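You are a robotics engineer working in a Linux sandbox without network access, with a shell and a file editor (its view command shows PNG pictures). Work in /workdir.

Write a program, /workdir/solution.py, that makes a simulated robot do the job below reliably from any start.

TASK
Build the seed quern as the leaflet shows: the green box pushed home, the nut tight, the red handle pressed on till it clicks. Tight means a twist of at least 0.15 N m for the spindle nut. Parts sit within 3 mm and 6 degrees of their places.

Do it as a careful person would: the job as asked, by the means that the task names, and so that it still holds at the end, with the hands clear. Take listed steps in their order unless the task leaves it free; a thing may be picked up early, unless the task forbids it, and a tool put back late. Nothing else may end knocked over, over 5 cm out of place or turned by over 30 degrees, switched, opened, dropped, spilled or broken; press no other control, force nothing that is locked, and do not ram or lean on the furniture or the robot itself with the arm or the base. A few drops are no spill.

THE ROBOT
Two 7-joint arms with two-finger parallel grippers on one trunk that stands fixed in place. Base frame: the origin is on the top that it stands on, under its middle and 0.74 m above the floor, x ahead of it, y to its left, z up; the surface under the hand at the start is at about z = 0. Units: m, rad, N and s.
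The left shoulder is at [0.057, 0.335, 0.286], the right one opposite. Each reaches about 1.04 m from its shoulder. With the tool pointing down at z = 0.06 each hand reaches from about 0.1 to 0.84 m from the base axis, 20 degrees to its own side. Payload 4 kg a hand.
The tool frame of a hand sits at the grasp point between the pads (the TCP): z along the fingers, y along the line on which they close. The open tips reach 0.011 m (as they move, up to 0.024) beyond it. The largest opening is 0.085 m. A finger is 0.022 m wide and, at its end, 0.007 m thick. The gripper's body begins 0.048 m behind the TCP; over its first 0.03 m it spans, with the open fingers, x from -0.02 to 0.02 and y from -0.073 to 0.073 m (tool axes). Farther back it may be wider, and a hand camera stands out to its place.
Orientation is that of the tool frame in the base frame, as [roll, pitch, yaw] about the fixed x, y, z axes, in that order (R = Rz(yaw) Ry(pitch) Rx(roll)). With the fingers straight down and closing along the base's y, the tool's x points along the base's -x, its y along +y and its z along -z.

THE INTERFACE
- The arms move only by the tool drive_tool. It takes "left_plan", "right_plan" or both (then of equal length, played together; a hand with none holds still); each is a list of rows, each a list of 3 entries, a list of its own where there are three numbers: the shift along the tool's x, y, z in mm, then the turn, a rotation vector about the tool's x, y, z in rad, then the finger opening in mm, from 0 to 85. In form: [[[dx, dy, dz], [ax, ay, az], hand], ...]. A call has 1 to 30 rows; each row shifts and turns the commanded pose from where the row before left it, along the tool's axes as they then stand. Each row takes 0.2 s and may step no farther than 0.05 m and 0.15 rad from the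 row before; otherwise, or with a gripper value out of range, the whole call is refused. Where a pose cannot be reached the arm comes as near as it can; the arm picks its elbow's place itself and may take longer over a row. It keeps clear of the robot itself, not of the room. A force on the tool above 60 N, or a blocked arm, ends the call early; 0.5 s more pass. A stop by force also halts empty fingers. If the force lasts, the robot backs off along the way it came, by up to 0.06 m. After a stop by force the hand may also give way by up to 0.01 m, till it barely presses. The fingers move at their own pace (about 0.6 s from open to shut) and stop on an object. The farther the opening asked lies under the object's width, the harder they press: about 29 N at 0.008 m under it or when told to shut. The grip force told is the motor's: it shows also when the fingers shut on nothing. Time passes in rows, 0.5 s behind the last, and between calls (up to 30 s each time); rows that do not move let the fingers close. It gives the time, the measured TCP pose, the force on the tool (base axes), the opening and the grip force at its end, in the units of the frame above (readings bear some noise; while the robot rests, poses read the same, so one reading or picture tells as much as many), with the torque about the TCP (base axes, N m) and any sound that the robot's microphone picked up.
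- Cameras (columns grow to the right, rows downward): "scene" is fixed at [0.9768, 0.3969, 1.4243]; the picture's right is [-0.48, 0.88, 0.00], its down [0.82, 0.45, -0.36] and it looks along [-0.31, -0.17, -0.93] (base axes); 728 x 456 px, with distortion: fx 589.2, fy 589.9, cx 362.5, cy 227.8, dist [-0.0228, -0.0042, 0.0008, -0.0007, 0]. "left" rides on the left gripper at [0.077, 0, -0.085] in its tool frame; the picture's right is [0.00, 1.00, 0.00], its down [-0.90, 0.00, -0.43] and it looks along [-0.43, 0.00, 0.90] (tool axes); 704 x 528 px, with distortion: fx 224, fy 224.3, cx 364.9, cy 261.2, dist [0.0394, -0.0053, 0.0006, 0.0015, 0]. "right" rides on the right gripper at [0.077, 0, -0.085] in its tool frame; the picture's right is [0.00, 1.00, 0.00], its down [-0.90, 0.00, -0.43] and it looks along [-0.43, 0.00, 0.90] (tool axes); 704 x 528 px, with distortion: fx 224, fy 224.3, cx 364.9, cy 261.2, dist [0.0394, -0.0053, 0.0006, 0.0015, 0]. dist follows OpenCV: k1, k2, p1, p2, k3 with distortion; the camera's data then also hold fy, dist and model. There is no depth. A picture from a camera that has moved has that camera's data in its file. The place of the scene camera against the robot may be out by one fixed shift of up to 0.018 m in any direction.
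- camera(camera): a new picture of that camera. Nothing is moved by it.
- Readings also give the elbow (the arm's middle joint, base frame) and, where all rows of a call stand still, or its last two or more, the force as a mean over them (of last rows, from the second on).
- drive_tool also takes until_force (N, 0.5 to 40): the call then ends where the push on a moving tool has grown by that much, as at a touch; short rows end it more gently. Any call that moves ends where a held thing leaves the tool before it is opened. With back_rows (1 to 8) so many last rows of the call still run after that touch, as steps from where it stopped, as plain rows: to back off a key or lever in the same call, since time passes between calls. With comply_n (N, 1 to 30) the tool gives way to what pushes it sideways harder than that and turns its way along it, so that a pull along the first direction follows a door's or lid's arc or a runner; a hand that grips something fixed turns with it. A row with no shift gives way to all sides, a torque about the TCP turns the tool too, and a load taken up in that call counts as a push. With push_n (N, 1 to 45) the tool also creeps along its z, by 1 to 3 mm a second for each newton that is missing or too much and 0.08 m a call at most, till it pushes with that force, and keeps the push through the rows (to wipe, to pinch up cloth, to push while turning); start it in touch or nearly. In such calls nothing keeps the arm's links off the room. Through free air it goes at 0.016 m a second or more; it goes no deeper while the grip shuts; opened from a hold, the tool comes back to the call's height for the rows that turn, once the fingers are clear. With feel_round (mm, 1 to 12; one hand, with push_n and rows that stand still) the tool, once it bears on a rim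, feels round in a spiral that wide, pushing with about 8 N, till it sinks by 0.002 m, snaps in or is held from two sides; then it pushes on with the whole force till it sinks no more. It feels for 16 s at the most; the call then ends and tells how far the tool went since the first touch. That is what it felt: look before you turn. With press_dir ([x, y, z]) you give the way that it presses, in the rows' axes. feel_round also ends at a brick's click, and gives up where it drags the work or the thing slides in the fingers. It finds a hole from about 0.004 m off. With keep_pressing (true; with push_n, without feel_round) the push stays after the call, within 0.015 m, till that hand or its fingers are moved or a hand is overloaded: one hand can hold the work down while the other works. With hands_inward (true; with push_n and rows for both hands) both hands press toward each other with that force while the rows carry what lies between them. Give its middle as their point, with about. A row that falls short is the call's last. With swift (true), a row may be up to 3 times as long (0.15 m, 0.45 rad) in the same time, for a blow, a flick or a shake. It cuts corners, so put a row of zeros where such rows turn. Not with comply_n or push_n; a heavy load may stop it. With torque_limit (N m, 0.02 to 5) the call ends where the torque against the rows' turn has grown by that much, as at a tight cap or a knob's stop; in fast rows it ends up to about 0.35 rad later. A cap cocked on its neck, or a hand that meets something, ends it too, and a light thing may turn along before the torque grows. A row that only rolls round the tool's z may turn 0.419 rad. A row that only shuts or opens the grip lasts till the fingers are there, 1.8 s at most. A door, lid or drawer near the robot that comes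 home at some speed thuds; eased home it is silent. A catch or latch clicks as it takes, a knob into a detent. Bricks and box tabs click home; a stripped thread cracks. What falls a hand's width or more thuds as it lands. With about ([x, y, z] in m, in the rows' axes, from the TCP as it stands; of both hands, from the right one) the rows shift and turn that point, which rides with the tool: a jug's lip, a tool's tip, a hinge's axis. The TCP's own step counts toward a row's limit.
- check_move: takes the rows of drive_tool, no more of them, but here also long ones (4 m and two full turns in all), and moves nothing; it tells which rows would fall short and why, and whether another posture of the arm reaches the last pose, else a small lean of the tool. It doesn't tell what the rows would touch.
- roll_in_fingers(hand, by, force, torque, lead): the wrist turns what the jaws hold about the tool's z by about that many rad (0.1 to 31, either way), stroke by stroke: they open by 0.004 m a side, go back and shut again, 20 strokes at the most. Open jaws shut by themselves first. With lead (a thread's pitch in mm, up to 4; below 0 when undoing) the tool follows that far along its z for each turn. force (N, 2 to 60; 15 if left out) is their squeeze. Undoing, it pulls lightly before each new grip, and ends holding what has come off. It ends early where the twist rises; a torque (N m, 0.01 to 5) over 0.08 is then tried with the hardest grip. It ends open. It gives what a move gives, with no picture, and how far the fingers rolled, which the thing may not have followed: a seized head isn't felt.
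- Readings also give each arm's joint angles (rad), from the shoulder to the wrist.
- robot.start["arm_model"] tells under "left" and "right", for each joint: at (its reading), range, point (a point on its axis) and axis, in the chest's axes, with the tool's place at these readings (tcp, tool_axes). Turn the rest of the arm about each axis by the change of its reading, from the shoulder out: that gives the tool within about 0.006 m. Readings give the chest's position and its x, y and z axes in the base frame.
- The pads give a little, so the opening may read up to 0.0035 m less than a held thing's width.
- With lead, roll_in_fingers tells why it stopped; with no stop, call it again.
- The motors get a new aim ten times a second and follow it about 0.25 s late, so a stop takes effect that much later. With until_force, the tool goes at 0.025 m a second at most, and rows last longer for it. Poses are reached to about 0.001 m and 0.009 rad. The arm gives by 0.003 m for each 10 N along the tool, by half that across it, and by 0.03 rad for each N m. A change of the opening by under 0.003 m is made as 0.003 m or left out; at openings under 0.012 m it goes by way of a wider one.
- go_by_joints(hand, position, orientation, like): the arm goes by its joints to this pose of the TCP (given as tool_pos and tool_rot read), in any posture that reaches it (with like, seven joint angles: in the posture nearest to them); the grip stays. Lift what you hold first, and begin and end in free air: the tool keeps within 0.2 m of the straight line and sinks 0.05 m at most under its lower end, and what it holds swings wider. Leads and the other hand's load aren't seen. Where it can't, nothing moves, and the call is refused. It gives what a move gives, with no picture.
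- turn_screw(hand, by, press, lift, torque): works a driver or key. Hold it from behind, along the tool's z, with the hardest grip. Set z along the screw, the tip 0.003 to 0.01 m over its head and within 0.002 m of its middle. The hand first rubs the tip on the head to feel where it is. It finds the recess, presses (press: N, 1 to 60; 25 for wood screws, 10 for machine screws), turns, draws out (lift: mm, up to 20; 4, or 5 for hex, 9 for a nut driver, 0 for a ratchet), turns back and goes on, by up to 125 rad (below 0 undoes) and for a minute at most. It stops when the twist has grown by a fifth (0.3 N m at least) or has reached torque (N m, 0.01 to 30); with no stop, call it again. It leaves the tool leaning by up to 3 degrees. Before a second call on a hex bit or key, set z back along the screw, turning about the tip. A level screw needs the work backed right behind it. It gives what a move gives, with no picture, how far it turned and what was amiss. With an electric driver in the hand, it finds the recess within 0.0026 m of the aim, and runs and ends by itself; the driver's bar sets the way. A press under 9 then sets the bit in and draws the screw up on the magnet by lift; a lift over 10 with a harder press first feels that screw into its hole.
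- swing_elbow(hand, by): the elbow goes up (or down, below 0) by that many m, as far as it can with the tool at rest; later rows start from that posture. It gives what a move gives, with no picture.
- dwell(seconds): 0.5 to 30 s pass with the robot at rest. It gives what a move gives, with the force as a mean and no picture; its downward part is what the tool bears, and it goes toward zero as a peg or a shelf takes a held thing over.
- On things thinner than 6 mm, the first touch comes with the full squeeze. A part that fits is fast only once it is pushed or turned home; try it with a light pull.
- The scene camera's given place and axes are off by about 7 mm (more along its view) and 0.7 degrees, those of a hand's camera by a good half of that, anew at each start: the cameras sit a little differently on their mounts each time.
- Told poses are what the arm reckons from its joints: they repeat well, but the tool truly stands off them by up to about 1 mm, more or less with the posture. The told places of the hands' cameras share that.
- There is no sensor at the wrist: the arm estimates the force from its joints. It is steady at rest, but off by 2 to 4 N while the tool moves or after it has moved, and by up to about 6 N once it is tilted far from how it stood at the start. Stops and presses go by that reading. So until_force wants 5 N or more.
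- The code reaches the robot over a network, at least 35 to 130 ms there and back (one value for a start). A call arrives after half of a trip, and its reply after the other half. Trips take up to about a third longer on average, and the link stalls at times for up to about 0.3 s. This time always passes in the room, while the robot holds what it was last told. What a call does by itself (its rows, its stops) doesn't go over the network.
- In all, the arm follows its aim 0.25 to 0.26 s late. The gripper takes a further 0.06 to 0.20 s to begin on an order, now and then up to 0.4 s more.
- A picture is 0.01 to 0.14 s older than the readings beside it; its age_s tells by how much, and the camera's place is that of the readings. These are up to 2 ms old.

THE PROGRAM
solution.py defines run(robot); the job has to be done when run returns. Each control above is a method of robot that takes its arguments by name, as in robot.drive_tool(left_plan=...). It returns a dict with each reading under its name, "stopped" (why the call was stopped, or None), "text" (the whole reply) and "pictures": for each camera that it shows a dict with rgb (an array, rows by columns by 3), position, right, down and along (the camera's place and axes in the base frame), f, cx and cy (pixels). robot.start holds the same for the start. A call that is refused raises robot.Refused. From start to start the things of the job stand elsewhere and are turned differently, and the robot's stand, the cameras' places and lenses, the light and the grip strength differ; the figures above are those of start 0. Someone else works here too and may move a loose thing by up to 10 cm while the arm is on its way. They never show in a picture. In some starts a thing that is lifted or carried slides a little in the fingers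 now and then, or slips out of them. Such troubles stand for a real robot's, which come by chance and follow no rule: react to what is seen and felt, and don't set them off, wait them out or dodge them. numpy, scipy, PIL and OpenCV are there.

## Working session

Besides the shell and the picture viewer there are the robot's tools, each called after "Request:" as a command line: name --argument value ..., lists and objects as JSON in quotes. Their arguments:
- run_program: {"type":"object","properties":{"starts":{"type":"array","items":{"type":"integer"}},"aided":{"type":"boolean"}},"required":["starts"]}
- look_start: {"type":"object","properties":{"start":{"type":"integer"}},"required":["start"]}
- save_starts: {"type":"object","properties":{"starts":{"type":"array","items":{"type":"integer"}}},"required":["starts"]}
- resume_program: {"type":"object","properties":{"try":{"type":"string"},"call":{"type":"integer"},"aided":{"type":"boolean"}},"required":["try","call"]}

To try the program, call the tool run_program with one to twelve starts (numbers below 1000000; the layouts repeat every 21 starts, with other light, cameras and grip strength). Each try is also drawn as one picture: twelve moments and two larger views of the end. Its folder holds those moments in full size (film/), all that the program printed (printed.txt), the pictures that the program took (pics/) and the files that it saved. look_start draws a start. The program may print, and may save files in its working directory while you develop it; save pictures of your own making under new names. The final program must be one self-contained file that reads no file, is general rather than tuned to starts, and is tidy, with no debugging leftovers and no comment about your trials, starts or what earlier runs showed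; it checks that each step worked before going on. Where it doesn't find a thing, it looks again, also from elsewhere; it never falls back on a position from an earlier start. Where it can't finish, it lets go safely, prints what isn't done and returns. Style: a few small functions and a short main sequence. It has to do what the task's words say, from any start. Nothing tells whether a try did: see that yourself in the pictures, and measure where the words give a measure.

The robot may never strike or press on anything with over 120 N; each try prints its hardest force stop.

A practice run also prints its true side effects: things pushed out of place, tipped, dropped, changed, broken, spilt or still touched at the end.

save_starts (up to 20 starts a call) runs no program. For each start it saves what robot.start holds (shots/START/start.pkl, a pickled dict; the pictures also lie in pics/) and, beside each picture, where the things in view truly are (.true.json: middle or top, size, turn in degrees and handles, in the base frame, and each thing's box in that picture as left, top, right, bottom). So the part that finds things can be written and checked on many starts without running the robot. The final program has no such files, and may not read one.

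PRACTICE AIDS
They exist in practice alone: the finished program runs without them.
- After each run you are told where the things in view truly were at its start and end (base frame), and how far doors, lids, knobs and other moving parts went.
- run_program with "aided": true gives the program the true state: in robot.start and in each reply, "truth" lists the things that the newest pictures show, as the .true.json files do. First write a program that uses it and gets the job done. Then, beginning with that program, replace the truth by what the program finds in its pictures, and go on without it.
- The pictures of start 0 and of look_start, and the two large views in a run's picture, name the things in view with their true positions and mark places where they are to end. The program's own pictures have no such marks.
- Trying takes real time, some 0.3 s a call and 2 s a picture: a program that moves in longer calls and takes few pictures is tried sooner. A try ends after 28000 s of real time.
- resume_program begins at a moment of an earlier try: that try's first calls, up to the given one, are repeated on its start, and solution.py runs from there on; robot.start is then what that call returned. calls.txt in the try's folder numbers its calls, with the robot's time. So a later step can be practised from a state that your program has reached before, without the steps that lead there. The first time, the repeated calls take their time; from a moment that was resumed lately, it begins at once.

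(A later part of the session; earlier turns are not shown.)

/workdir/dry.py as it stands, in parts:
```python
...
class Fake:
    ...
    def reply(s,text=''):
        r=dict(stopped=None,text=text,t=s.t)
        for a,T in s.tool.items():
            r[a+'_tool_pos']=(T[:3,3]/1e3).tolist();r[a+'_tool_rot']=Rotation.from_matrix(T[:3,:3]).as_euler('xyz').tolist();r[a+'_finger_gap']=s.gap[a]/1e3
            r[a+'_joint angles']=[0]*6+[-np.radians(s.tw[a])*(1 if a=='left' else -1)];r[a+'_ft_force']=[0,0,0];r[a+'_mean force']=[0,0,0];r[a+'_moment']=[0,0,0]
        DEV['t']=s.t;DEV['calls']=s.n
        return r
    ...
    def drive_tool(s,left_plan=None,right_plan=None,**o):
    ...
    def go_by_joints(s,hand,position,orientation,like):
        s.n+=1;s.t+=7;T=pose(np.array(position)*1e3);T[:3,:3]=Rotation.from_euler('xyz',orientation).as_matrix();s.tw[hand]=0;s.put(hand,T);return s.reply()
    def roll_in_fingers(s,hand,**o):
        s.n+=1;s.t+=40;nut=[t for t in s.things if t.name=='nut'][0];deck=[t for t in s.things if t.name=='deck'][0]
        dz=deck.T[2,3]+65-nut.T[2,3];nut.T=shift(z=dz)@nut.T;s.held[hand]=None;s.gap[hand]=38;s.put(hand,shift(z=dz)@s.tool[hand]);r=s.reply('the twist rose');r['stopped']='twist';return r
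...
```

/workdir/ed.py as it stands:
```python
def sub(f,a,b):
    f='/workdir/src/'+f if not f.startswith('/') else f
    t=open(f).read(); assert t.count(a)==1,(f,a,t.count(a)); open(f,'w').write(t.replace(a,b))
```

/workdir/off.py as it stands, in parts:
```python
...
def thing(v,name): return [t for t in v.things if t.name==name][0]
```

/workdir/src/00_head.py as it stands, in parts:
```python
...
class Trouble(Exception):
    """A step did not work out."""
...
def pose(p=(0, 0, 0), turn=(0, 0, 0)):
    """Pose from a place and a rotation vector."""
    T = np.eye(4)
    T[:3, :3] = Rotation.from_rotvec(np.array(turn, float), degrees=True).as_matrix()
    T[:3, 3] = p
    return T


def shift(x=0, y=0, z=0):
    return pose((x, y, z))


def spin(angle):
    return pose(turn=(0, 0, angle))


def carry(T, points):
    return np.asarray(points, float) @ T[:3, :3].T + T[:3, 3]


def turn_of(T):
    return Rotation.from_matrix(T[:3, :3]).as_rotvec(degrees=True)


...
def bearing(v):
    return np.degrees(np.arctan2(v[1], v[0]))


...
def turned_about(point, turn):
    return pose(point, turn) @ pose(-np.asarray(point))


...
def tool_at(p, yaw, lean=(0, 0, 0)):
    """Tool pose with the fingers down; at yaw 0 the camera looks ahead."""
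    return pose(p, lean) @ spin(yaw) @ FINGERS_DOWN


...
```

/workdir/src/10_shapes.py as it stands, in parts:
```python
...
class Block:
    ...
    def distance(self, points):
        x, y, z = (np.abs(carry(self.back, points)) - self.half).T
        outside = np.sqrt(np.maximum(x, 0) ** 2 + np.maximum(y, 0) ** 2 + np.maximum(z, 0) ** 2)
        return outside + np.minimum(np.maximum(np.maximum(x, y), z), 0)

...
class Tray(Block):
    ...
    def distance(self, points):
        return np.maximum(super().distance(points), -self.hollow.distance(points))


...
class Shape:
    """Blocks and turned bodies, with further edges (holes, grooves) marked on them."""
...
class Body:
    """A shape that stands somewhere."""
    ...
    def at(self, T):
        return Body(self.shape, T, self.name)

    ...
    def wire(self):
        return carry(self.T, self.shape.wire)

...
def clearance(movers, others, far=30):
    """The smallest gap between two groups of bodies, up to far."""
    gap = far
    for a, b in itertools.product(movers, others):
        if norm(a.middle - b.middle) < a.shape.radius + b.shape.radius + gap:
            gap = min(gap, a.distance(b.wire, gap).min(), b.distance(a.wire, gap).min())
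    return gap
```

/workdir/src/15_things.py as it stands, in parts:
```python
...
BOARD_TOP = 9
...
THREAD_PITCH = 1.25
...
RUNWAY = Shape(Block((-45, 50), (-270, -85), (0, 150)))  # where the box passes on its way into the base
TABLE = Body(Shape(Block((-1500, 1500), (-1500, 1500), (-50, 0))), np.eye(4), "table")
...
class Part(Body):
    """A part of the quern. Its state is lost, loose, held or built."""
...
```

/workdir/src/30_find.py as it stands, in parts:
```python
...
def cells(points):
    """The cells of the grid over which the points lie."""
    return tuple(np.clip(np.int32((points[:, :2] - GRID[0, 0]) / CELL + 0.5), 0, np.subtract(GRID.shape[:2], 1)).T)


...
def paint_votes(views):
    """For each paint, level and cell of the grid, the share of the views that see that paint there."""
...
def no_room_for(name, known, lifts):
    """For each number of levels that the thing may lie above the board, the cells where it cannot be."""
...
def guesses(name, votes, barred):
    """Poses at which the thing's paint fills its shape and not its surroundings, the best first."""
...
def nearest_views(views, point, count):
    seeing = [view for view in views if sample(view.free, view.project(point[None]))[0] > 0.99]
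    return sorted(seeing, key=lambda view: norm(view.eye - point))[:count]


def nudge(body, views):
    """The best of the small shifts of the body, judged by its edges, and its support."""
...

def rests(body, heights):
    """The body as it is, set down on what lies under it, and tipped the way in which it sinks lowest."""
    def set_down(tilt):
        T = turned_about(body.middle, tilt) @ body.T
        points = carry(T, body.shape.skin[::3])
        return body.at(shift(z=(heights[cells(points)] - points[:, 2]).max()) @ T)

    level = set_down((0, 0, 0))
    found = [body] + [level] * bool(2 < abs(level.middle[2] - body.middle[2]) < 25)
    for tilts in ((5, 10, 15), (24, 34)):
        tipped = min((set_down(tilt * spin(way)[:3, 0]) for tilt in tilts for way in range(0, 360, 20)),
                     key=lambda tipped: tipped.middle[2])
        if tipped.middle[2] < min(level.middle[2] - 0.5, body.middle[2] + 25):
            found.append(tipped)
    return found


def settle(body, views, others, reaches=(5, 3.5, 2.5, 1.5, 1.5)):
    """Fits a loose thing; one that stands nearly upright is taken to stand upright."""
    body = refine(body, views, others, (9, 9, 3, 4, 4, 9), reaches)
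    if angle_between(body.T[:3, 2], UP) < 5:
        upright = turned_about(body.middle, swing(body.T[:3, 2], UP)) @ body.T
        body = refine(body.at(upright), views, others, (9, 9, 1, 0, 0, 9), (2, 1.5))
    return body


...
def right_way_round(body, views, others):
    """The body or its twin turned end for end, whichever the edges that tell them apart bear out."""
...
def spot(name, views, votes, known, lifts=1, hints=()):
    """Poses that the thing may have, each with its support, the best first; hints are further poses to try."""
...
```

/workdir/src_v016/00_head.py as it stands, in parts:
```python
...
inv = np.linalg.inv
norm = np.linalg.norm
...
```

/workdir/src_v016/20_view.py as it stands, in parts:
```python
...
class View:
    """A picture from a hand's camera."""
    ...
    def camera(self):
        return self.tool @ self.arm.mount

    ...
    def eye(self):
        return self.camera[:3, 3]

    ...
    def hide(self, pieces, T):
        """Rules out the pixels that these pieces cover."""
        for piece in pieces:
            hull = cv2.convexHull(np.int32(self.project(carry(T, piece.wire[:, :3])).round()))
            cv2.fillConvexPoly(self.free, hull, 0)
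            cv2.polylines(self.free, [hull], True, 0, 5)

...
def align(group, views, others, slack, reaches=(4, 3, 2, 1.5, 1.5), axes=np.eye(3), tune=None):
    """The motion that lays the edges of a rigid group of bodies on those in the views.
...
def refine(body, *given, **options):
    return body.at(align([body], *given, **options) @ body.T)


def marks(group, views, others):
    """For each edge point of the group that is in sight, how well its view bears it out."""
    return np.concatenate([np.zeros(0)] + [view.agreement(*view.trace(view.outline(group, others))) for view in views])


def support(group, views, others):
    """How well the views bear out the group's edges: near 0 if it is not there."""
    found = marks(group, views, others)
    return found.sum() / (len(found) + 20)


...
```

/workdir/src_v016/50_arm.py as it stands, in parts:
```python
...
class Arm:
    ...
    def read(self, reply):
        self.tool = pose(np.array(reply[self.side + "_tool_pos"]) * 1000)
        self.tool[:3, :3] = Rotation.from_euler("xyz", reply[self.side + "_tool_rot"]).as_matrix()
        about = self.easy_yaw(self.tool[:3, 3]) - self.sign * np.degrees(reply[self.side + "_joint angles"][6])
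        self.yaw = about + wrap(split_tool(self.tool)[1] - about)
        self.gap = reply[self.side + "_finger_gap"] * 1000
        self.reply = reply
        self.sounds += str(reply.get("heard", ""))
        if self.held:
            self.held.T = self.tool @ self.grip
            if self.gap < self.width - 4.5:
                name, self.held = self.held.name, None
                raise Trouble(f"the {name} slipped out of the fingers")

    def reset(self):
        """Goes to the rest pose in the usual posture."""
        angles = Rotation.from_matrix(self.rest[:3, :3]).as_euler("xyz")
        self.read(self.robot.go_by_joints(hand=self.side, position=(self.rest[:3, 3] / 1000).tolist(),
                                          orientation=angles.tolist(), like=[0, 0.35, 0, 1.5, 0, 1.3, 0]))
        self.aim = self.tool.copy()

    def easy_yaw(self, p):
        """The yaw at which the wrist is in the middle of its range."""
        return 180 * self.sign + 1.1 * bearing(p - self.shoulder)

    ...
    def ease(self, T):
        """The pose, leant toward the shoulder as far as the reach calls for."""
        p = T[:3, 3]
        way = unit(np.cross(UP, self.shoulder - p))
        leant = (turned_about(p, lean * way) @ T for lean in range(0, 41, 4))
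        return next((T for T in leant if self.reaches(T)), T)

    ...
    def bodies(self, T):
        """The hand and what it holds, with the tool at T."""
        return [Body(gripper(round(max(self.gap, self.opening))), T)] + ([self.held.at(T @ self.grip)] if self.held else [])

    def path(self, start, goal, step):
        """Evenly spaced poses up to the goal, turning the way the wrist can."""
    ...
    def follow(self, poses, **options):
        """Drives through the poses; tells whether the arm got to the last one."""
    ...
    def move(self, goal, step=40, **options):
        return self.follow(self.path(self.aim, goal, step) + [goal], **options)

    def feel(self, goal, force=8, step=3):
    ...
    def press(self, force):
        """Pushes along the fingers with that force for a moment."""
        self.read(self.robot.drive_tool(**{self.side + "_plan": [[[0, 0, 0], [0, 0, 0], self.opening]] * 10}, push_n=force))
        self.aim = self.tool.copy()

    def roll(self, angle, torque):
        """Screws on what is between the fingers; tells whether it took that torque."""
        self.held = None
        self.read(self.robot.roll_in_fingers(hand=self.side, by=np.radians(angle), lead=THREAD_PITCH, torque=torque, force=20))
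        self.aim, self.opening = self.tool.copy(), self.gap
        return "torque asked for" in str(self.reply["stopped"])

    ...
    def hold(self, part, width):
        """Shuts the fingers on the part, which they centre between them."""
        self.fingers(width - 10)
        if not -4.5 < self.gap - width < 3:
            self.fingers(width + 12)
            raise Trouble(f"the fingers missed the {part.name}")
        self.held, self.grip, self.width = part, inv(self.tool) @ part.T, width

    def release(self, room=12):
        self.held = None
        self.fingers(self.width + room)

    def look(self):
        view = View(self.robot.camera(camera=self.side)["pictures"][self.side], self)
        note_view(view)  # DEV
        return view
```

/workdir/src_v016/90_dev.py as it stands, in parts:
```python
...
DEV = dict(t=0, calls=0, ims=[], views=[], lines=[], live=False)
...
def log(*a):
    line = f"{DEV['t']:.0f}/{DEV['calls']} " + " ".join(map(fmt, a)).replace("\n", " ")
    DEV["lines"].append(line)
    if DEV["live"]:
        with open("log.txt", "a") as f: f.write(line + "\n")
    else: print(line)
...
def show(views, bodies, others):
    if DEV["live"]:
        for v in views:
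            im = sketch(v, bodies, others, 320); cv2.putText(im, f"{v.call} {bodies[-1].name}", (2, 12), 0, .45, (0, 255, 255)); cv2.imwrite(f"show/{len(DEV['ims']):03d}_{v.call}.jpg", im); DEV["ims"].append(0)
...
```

```bash
cd /workdir && cat > /tmp/e2.py <<'EOF'
import sys; sys.path.insert(0,'/workdir')
from ed import sub
t=open('/workdir/src/30_find.py').read()
a=t.index('def rests('); b=t.index('def settle')
t=t[:a]+'''def rests(body, heights):
    """The body as it is, set down on or beside what lies under it, and tipped the way in which it sinks lowest."""
    def set_down(tilt, ground=heights):
        T = turned_about(body.middle, tilt) @ body.T
        points = carry(T, body.shape.skin[::3])
        return body.at(shift(z=(ground[cells(points)] - points[:, 2]).max()) @ T)

    level = set_down((0, 0, 0))
    options = [level, set_down((0, 0, 0), cv2.erode(heights, np.ones((5, 5))))]
    for tilts in ((5, 10, 15), (24, 34)):
        tipped = min((set_down(tilt * spin(way)[:3, 0]) for tilt in tilts for way in range(0, 360, 20)),
                     key=lambda tipped: tipped.middle[2])
        options += [tipped] * bool(tipped.middle[2] < level.middle[2] - 0.5)
    found = [body]
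    for option in options:
        if abs(option.middle[2] - body.middle[2]) < 25 and all(np.abs(option.wire - old.wire).max() > 2 for old in found):
            found.append(option)
    return found


'''+t[b:]
open('/workdir/src/30_find.py','w').write(t)

# ---- arm
sub('50_arm.py', '''        self.reply = reply
        self.sounds += str(reply.get("heard", ""))
        if self.held:
            self.held.T = self.tool @ self.grip
            if self.gap < self.width - 4.5:
                name, self.held = self.held.name, None
                raise Trouble(f"the {name} slipped out of the fingers")
''', '''        self.reply = reply
        self.sounds += str(reply.get("heard", ""))
        if self.held:
            self.held.T = self.tool @ self.grip
            if self.gap < self.width - 4.5 or "left the tool" in str(reply["stopped"]):
                raise Trouble(f"the {self.forget('lost').name} slipped out of the fingers")

    def forget(self, state):
        """Notes that the hand holds its part no longer; gives the part."""
        part, self.held = self.held, None
        if part:
            part.state = state
        return part
''')
sub('50_arm.py', '''        self.read(self.robot.go_by_joints(hand=self.side, position=(self.rest[:3, 3] / 1000).tolist(),
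                                          orientation=angles.tolist(), like=[0, 0.35, 0, 1.5, 0, 1.3, 0]))
        self.aim = self.tool.copy()
''', '''        self.do(self.robot.go_by_joints, hand=self.side, position=(self.rest[:3, 3] / 1000).tolist(),
                orientation=angles.tolist(), like=[0, 0.35, 0, 1.5, 0, 1.3, 0])
''')
sub('50_arm.py', '''    def reset(self):''', '''    def do(self, control, **given):
        """Calls a control that leaves the tool at a pose of its own choosing."""
        try:
            self.read(control(**given))
        finally:
            self.aim = self.tool.copy()

    def reset(self):''')
sub('50_arm.py', '''        self.read(self.robot.drive_tool(**{self.side + "_plan": [[[0, 0, 0], [0, 0, 0], self.opening]] * 10}, push_n=force))
        self.aim = self.tool.copy()
''', '''        self.do(self.robot.drive_tool, **{self.side + "_plan": [[[0, 0, 0], [0, 0, 0], self.opening]] * 10}, push_n=force)
''')
sub('50_arm.py', '''        self.held = None
        self.read(self.robot.roll_in_fingers(hand=self.side, by=np.radians(angle), lead=THREAD_PITCH, torque=torque, force=20))
        self.aim, self.opening = self.tool.copy(), self.gap
''', '''        self.forget("loose")
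        self.do(self.robot.roll_in_fingers, hand=self.side, by=np.radians(angle), lead=THREAD_PITCH, torque=torque, force=20)
        self.opening = self.gap
''')
sub('50_arm.py', '''        self.held, self.grip, self.width = part, inv(self.tool) @ part.T, width

    def release(self, room=12):
        self.held = None
''', '''        self.held, self.grip, self.width, part.state = part, inv(self.tool) @ part.T, width, "held"

    def release(self, room=12):
        self.forget("loose")
''')
sub('50_arm.py', '''        return self.follow(self.path(self.aim, goal, step) + [goal], **options)
''', '''        return self.follow(self.path(self.aim, goal, step) + [goal], **options)
''')
sub('50_arm.py', '''        view = View(self.robot.camera(camera=self.side)["pictures"][self.side], self)
''', '''        reply = self.robot.camera(camera=self.side)
        log("camera keys", list(reply)) if DEV["live"] and not DEV["views"] else 0  # DEV
        view = View(reply["pictures"][self.side], self)
''')
EOF
python3 /tmp/e2.py
cat > src/60_bench.py <<'EOF'


# ---------------------------------------------------------------- the workplace

SAFE_HEIGHT = 100
OVERVIEW = [(470, 100, 270), (560, 200, 180), (520, 300, 90), (450, 330, 0)]
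OFFSETS = [(0, 0, 0), (70, 50, -60), (-10, -60, -30)]
ORDER = ["base"] + ["pillar"] * 4 + ["deck", "box", "bed stone", "runner", "nut", "hopper", "handle"]
SURE = {"pillar": 0.4, "handle": 0.35, "nut": 0.6}


class Bench:
    """The arms and all that is known about the things around them."""

    def __init__(self, robot):
        self.arms = [Arm(robot, "left"), Arm(robot, "right")]
        self.board, self.ground, self.fixed = None, [TABLE], []
        self.parts = [Part(name) for name in ORDER]
        self.base = self.parts[0]

    def those(self, *states):
        return [part for part in self.parts if part.state in states]

    def to_do(self):
        return [part.name for part in self.those("lost", "loose", "held")]

    def things(self, *but):
        """What stands about."""
        return [thing for thing in self.fixed + self.those("built", "loose") if thing not in but]

    def named(self, name):
        part = next(part for part in self.parts if part.name == name)
        if part.state == "lost":
            raise Trouble(f"the {name} is not to be found")
        return part

    def other(self, arm):
        return self.arms[arm is self.arms[0]]

    def arm_for(self, point):
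        return min(self.arms, key=lambda arm: norm(arm.shoulder - point))

    def travel(self, arm, goal, alone=True):
        """Goes up, over and down to the goal; unless told otherwise the other arm gets out of the way first."""
        other = self.other(arm)
        if alone and norm(other.tool[:3, 3] - other.rest[:3, 3]) > 20:
            self.travel(other, other.rest, alone=False)
        for height in range(120, 381, 20):
            up, over = (arm.ease(shift(z=max(height - T[2, 3], 0)) @ T) for T in (arm.aim, goal))
            across = [arm.ease(T) for T in arm.path(up, over, 25 if arm.held else 40)]
            passing = [arm.bodies(T) for T in [up] + across]
            if all(min(body.wire[:, 2].min() for body in hand) > SAFE_HEIGHT - 10 and clearance(hand, self.things()) > 18
                   for hand in passing):
                break
        route = arm.path(arm.aim, up, 25) + across + arm.path(over, goal, 25) + [goal]
        if not arm.follow(smooth(arm, route)):
            raise Trouble(f"the {arm.side} arm did not get where it was sent")

    def look_from(self, arm, T):
        """A view from that tool pose, or from as far above it as keeps the hand clear."""
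        if not arm.held:
            arm.opening = 85
        poses = [arm.ease(shift(z=up) @ T) for up in range(0, 300, 10)]
        self.travel(arm, next((T for T in poses if clearance(arm.bodies(T), self.things()) > 15), poses[-1]))
        return sight_held(arm) if arm.held else arm.look()

    def runway(self):
        return Body(RUNWAY, self.base.T)


def smooth(arm, route):
    """The route without needless stops and with no step longer than a row may be."""
    poses = [arm.aim]
    for T in route[:-1]:
        step = inv(poses[-1]) @ T
        count = int(np.ceil(max(norm(step[:3, 3]) / 48, norm(turn_of(step)) / 8.4) - 0.001))
        poses += [poses[-1] @ pose(step[:3, 3] * k / count, turn_of(step) * k / count) for k in range(1, count + 1)]
    return poses[1:] + [route[-1]] * 2


def overview(bench, offset):
    """Pictures of the whole workplace from both hands."""
    return [bench.look_from(arm, pose(offset) @ tool_at((x, y * arm.sign, 290), yaw * arm.sign))
            for arm in bench.arms for x, y, yaw in OVERVIEW]


def look_round(bench, point, offset):
    """Pictures of the surroundings of a point from three sides."""
    arm = bench.arm_for(point)
    above = np.add((*point[:2], 210), offset)
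    return [bench.look_from(arm, tool_at(above, arm.easy_yaw(above) + turn) @ shift(x=25)) for turn in (-110, 0, 110)]


def calibrate(bench, arm, base, far_view):
    """Corrects the place of the arm's camera by pictures of the base from three sides."""
    views = [far_view]
    for turn, height in ((90, 165), (0, 130), (-90, 130)):
        yaw = arm.easy_yaw(base.middle) + turn * arm.sign
        views.append(bench.look_from(arm, tool_at((*base.middle[:2], height), yaw) @ shift(x=-35)))
    mount = arm.mount
    fitted = refine(base, views, [], (9, 9, 0, 0, 0, 5), (16, 12, 9, 6, 4, 3, 2, 1.5, 1.5), tune=arm)
    log("calibrated", arm.side, fitted, [round(support([fitted], [v], []), 2) for v in views], (inv(mount) @ arm.mount)[:3, 3].round(1))  # DEV
    if min(support([fitted], [view], []) for view in views[1:]) < 0.55:
        arm.mount = mount
        raise Trouble("the base is not where it seemed to be")
    base.T = fitted.T
    return views[1:]


def only(name, views, votes, known):
    merit, body = next(iter(spot(name, views, votes, known)), (0, None))
    if merit < 0.35:
        raise Trouble(f"the {name} is not to be seen")
    return right_way_round(body, nearest_views(views, body.middle, 6), [])


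def survey(bench, offset):
    """Finds the board, the leaflet and the base, calibrates the cameras, and finds the loose parts."""
    views = overview(bench, offset)
    votes = paint_votes(views)
    board = only("board", views, votes, [])
    bench.fixed = [only("leaflet", views, votes, [board])]
    base = only("base", views, votes, [board])
    base.T = pose((*base.T[:2, 3], BOARD_TOP), (0, 0, bearing(base.T[:, 0])))
    for arm in bench.arms[::-1]:
        views += calibrate(bench, arm, base, next(view for view in views if view.arm is arm))
    bench.board, bench.base.T, bench.base.state = settle(board, views, []), base.T, "built"
    bench.ground = [TABLE, Body(Shape(board.shape.pieces[0]), bench.board.T)]
    bench.fixed = [settle(bench.fixed[0], views, []), Body(Shape(*board.shape.pieces[1:]), bench.board.T, "rack")]
    log("board", bench.board, *bench.fixed)  # DEV
    locate(bench, views)


def take_stock(bench, offset):
    """Finds the quern and the loose parts again after a mishap."""
    views = overview(bench, offset)
    find_quern(bench, views)
    locate(bench, views)
    if [part for part in bench.those("loose") if gone(bench, part, views)]:
        locate(bench, views)


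def find_quern(bench, views):
    """Finds what is built so far, also if it has been moved far."""
    built, near = bench.those("built"), nearest_views(views, bench.base.middle, 5)
    motions = [np.eye(4)]
    if support(built, near, bench.things(*built)) < 0.3:
        seen = guesses("base", paint_votes(views), no_room_for("base", [bench.board], 1))
        motions += [T @ inv(bench.base.T) for T in seen if T[:3, 0] @ bench.base.T[:3, 0] > 0][:10]
    fits = []
    for motion in motions:
        moved = [part.at(motion @ part.T) for part in built]
        motion = align(moved, near, [], (9, 9, 0, 0, 0, 5), (12, 8, 5, 3, 2, 1.5)) @ motion
        fits.append((support([part.at(motion @ part.T) for part in built], near, []), motion))
    merit, motion = max(fits, key=lambda fit: fit[0])
    log("found quern", round(merit, 2), (carry(motion, bench.base.middle) - bench.base.middle).round(1), turn_of(motion)[2].round(1), len(fits))  # DEV
    for part in built if merit > 0.3 else ():
        part.T = motion @ part.T


def locate(bench, views=None):
    """Looks for the lost parts, again and from elsewhere as long as one is missing."""
    for offset in OFFSETS:
        lost = sorted(bench.those("lost"), key=lambda part: -part.shape.radius)
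        if not lost:
            return
        views = list(views or overview(bench, offset))
        for part in [part for part in lost if part.T is not None][:2]:
            views += look_round(bench, part.middle, offset)
        note_search(bench, views)  # DEV
        votes = paint_votes(views)
        for name in dict.fromkeys(part.name for part in lost):
            seek(bench, [part for part in lost if part.name == name], views, votes)
        views = None


def seek(bench, wanted, views, votes):
    """Picks out lost parts of one kind; those seen before may have fallen straight down, or onto other things."""
    name, doubted = wanted[0].name, []
    hints = [shift(z=-fall) @ part.T for part in wanted if part.T is not None for fall in np.arange(0, part.T[2, 3] + 4, 4)]
    for merit, body in spot(name, views, votes, [bench.board] + bench.things(), 17 if hints else 1, hints):
        if not wanted or merit < 0.12 or len(doubted) > 3:
            break
        if overlaps(body, bench.things()) or any(norm(body.middle - place) < 5 for place in doubted):
            continue
        body = right_way_round(body, nearest_views(views, body.middle, 6), bench.things())
        log("spotted", round(merit, 2), body)  # DEV
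        sure = merit > SURE.get(name, 0.45) and not hints
        if sure or examine(bench, bench.arm_for(body.middle), body) and not overlaps(body, bench.things()):
            part = wanted.pop(0)
            part.T, part.state = body.T, "loose"
        else:
            doubted.append(body.middle)


def overlaps(body, things):
    """Whether a good share of the body lies within the things."""
    skin = carry(body.T, body.shape.skin[::5])
    return any((thing.distance(skin, 0) < -0.6).mean() > 0.15 for thing in things)


def examine(bench, arm, part):
    """Measures a loose part from two sides; gives the views, or nothing if it is not there."""
    middle, others = part.middle, bench.things(part)
    height = max(part.wire[:, 2].max() + 45, 60 + part.shape.radius, SAFE_HEIGHT + 20)
    easy = arm.easy_yaw(middle)
    yaws = sorted((easy - 50, easy + 50), key=lambda yaw: abs(yaw - arm.yaw))
    views = [bench.look_from(arm, tool_at((*middle[:2], height), yaw)) for yaw in yaws]
    seen = settle(nudge(part, views)[1], views, others)
    seen = right_way_round(seen, views, others)
    merits = [support([seen], [view], others) for view in views]
    log("examined", np.round(merits, 2), seen, "moved", (seen.middle - part.middle).round(1))  # DEV
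    show(views, [seen], others)  # DEV
    if np.mean(merits) < 0.6 * SURE.get(part.name, 0.6) + 0.03 or min(merits) < 0.12:
        return []
    part.T = seen.T
    return views


def gone(bench, part, views):
    """Whether the views show that a loose part is lost; if it is still there, its pose is renewed."""
    views, others = nearest_views(views, part.middle, 4), bench.things(part)
    if len(marks([part], views, others)) > 0.4 * len(part.shape.wire):
        seen = settle(nudge(part, views)[1], views, others)
        merit = support([seen], views, others)
        if merit < 0.35 or norm(seen.middle - part.middle) > 3: log("neighbour", part, round(merit, 2), (seen.middle - part.middle).round(1))  # DEV
        if merit > 0.4:
            part.T = seen.T
        if merit < 0.17:
            part.state = "lost"
    return part.state == "lost"


def sight_quern(bench, views):
    """Brings the place of what is built so far up to date; gives by how much it was off."""
    built = bench.those("built")
    others = bench.things(*built)
    motion = align(built, views, others, (5, 5, 1, 0, 0, 2), (6, 4, 3, 2, 1.5, 1.5))
    moved = [part.at(motion @ part.T) for part in built]
    merit = support(moved, views, others)
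    log("quern", round(merit, 2), (moved[0].middle - built[0].middle).round(1), turn_of(motion)[2].round(2))  # DEV
    show(views[-1:], moved, others)  # DEV
    if merit < 0.3:
        raise Trouble("the quern is not where it was")
    for part, now in zip(built, moved):
        part.T = now.T
    return motion


def sight_held(arm):
    """Measures how the part sits in the fingers, in which it may have slid; gives the view, with the part ruled out."""
    view, part, axes = arm.look(), arm.held, arm.tool[:3, :3]
    seen = refine(part, [view], [], (0.12, 0.5, 0.12, 0.2, 0.12, 0.5), (3, 2, 1.5, 1.5), axes)
    slides = [shift(z=down) for down in (0, 4, 8, 13)] + [turned_about((0, 0, 12), (0, tip, 0)) for tip in (-16, -7, 7, 16)]
    slid = [refine(part.at(arm.tool @ slide @ arm.grip), [view], [], (1, 0.5, 2, 0.2, 2, 2), (6, 4, 3, 2, 1.5, 1.5), axes)
            for slide in slides]
    merits = [support([fit], [view], []) for fit in slid]
    log("held", part.name, round(support([seen], [view], []), 2), np.round(merits, 2), axes.T @ (seen.middle - part.middle), "free", axes.T @ (slid[int(np.argmax(merits))].middle - part.middle), turn_of(inv(arm.tool) @ slid[int(np.argmax(merits))].T @ inv(arm.grip)).round(1), "gap", round(arm.gap, 1))  # DEV
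    if max(merits) > support([seen], [view], []) + 0.1:
        log("SLID")  # DEV
        seen = slid[int(np.argmax(merits))]
    show([view], [seen], [])  # DEV
    part.T, arm.grip = seen.T, inv(arm.tool) @ seen.T
    view.hide(part.shape.pieces, part.T)
    return view
EOF
```

```text
(no output)
```

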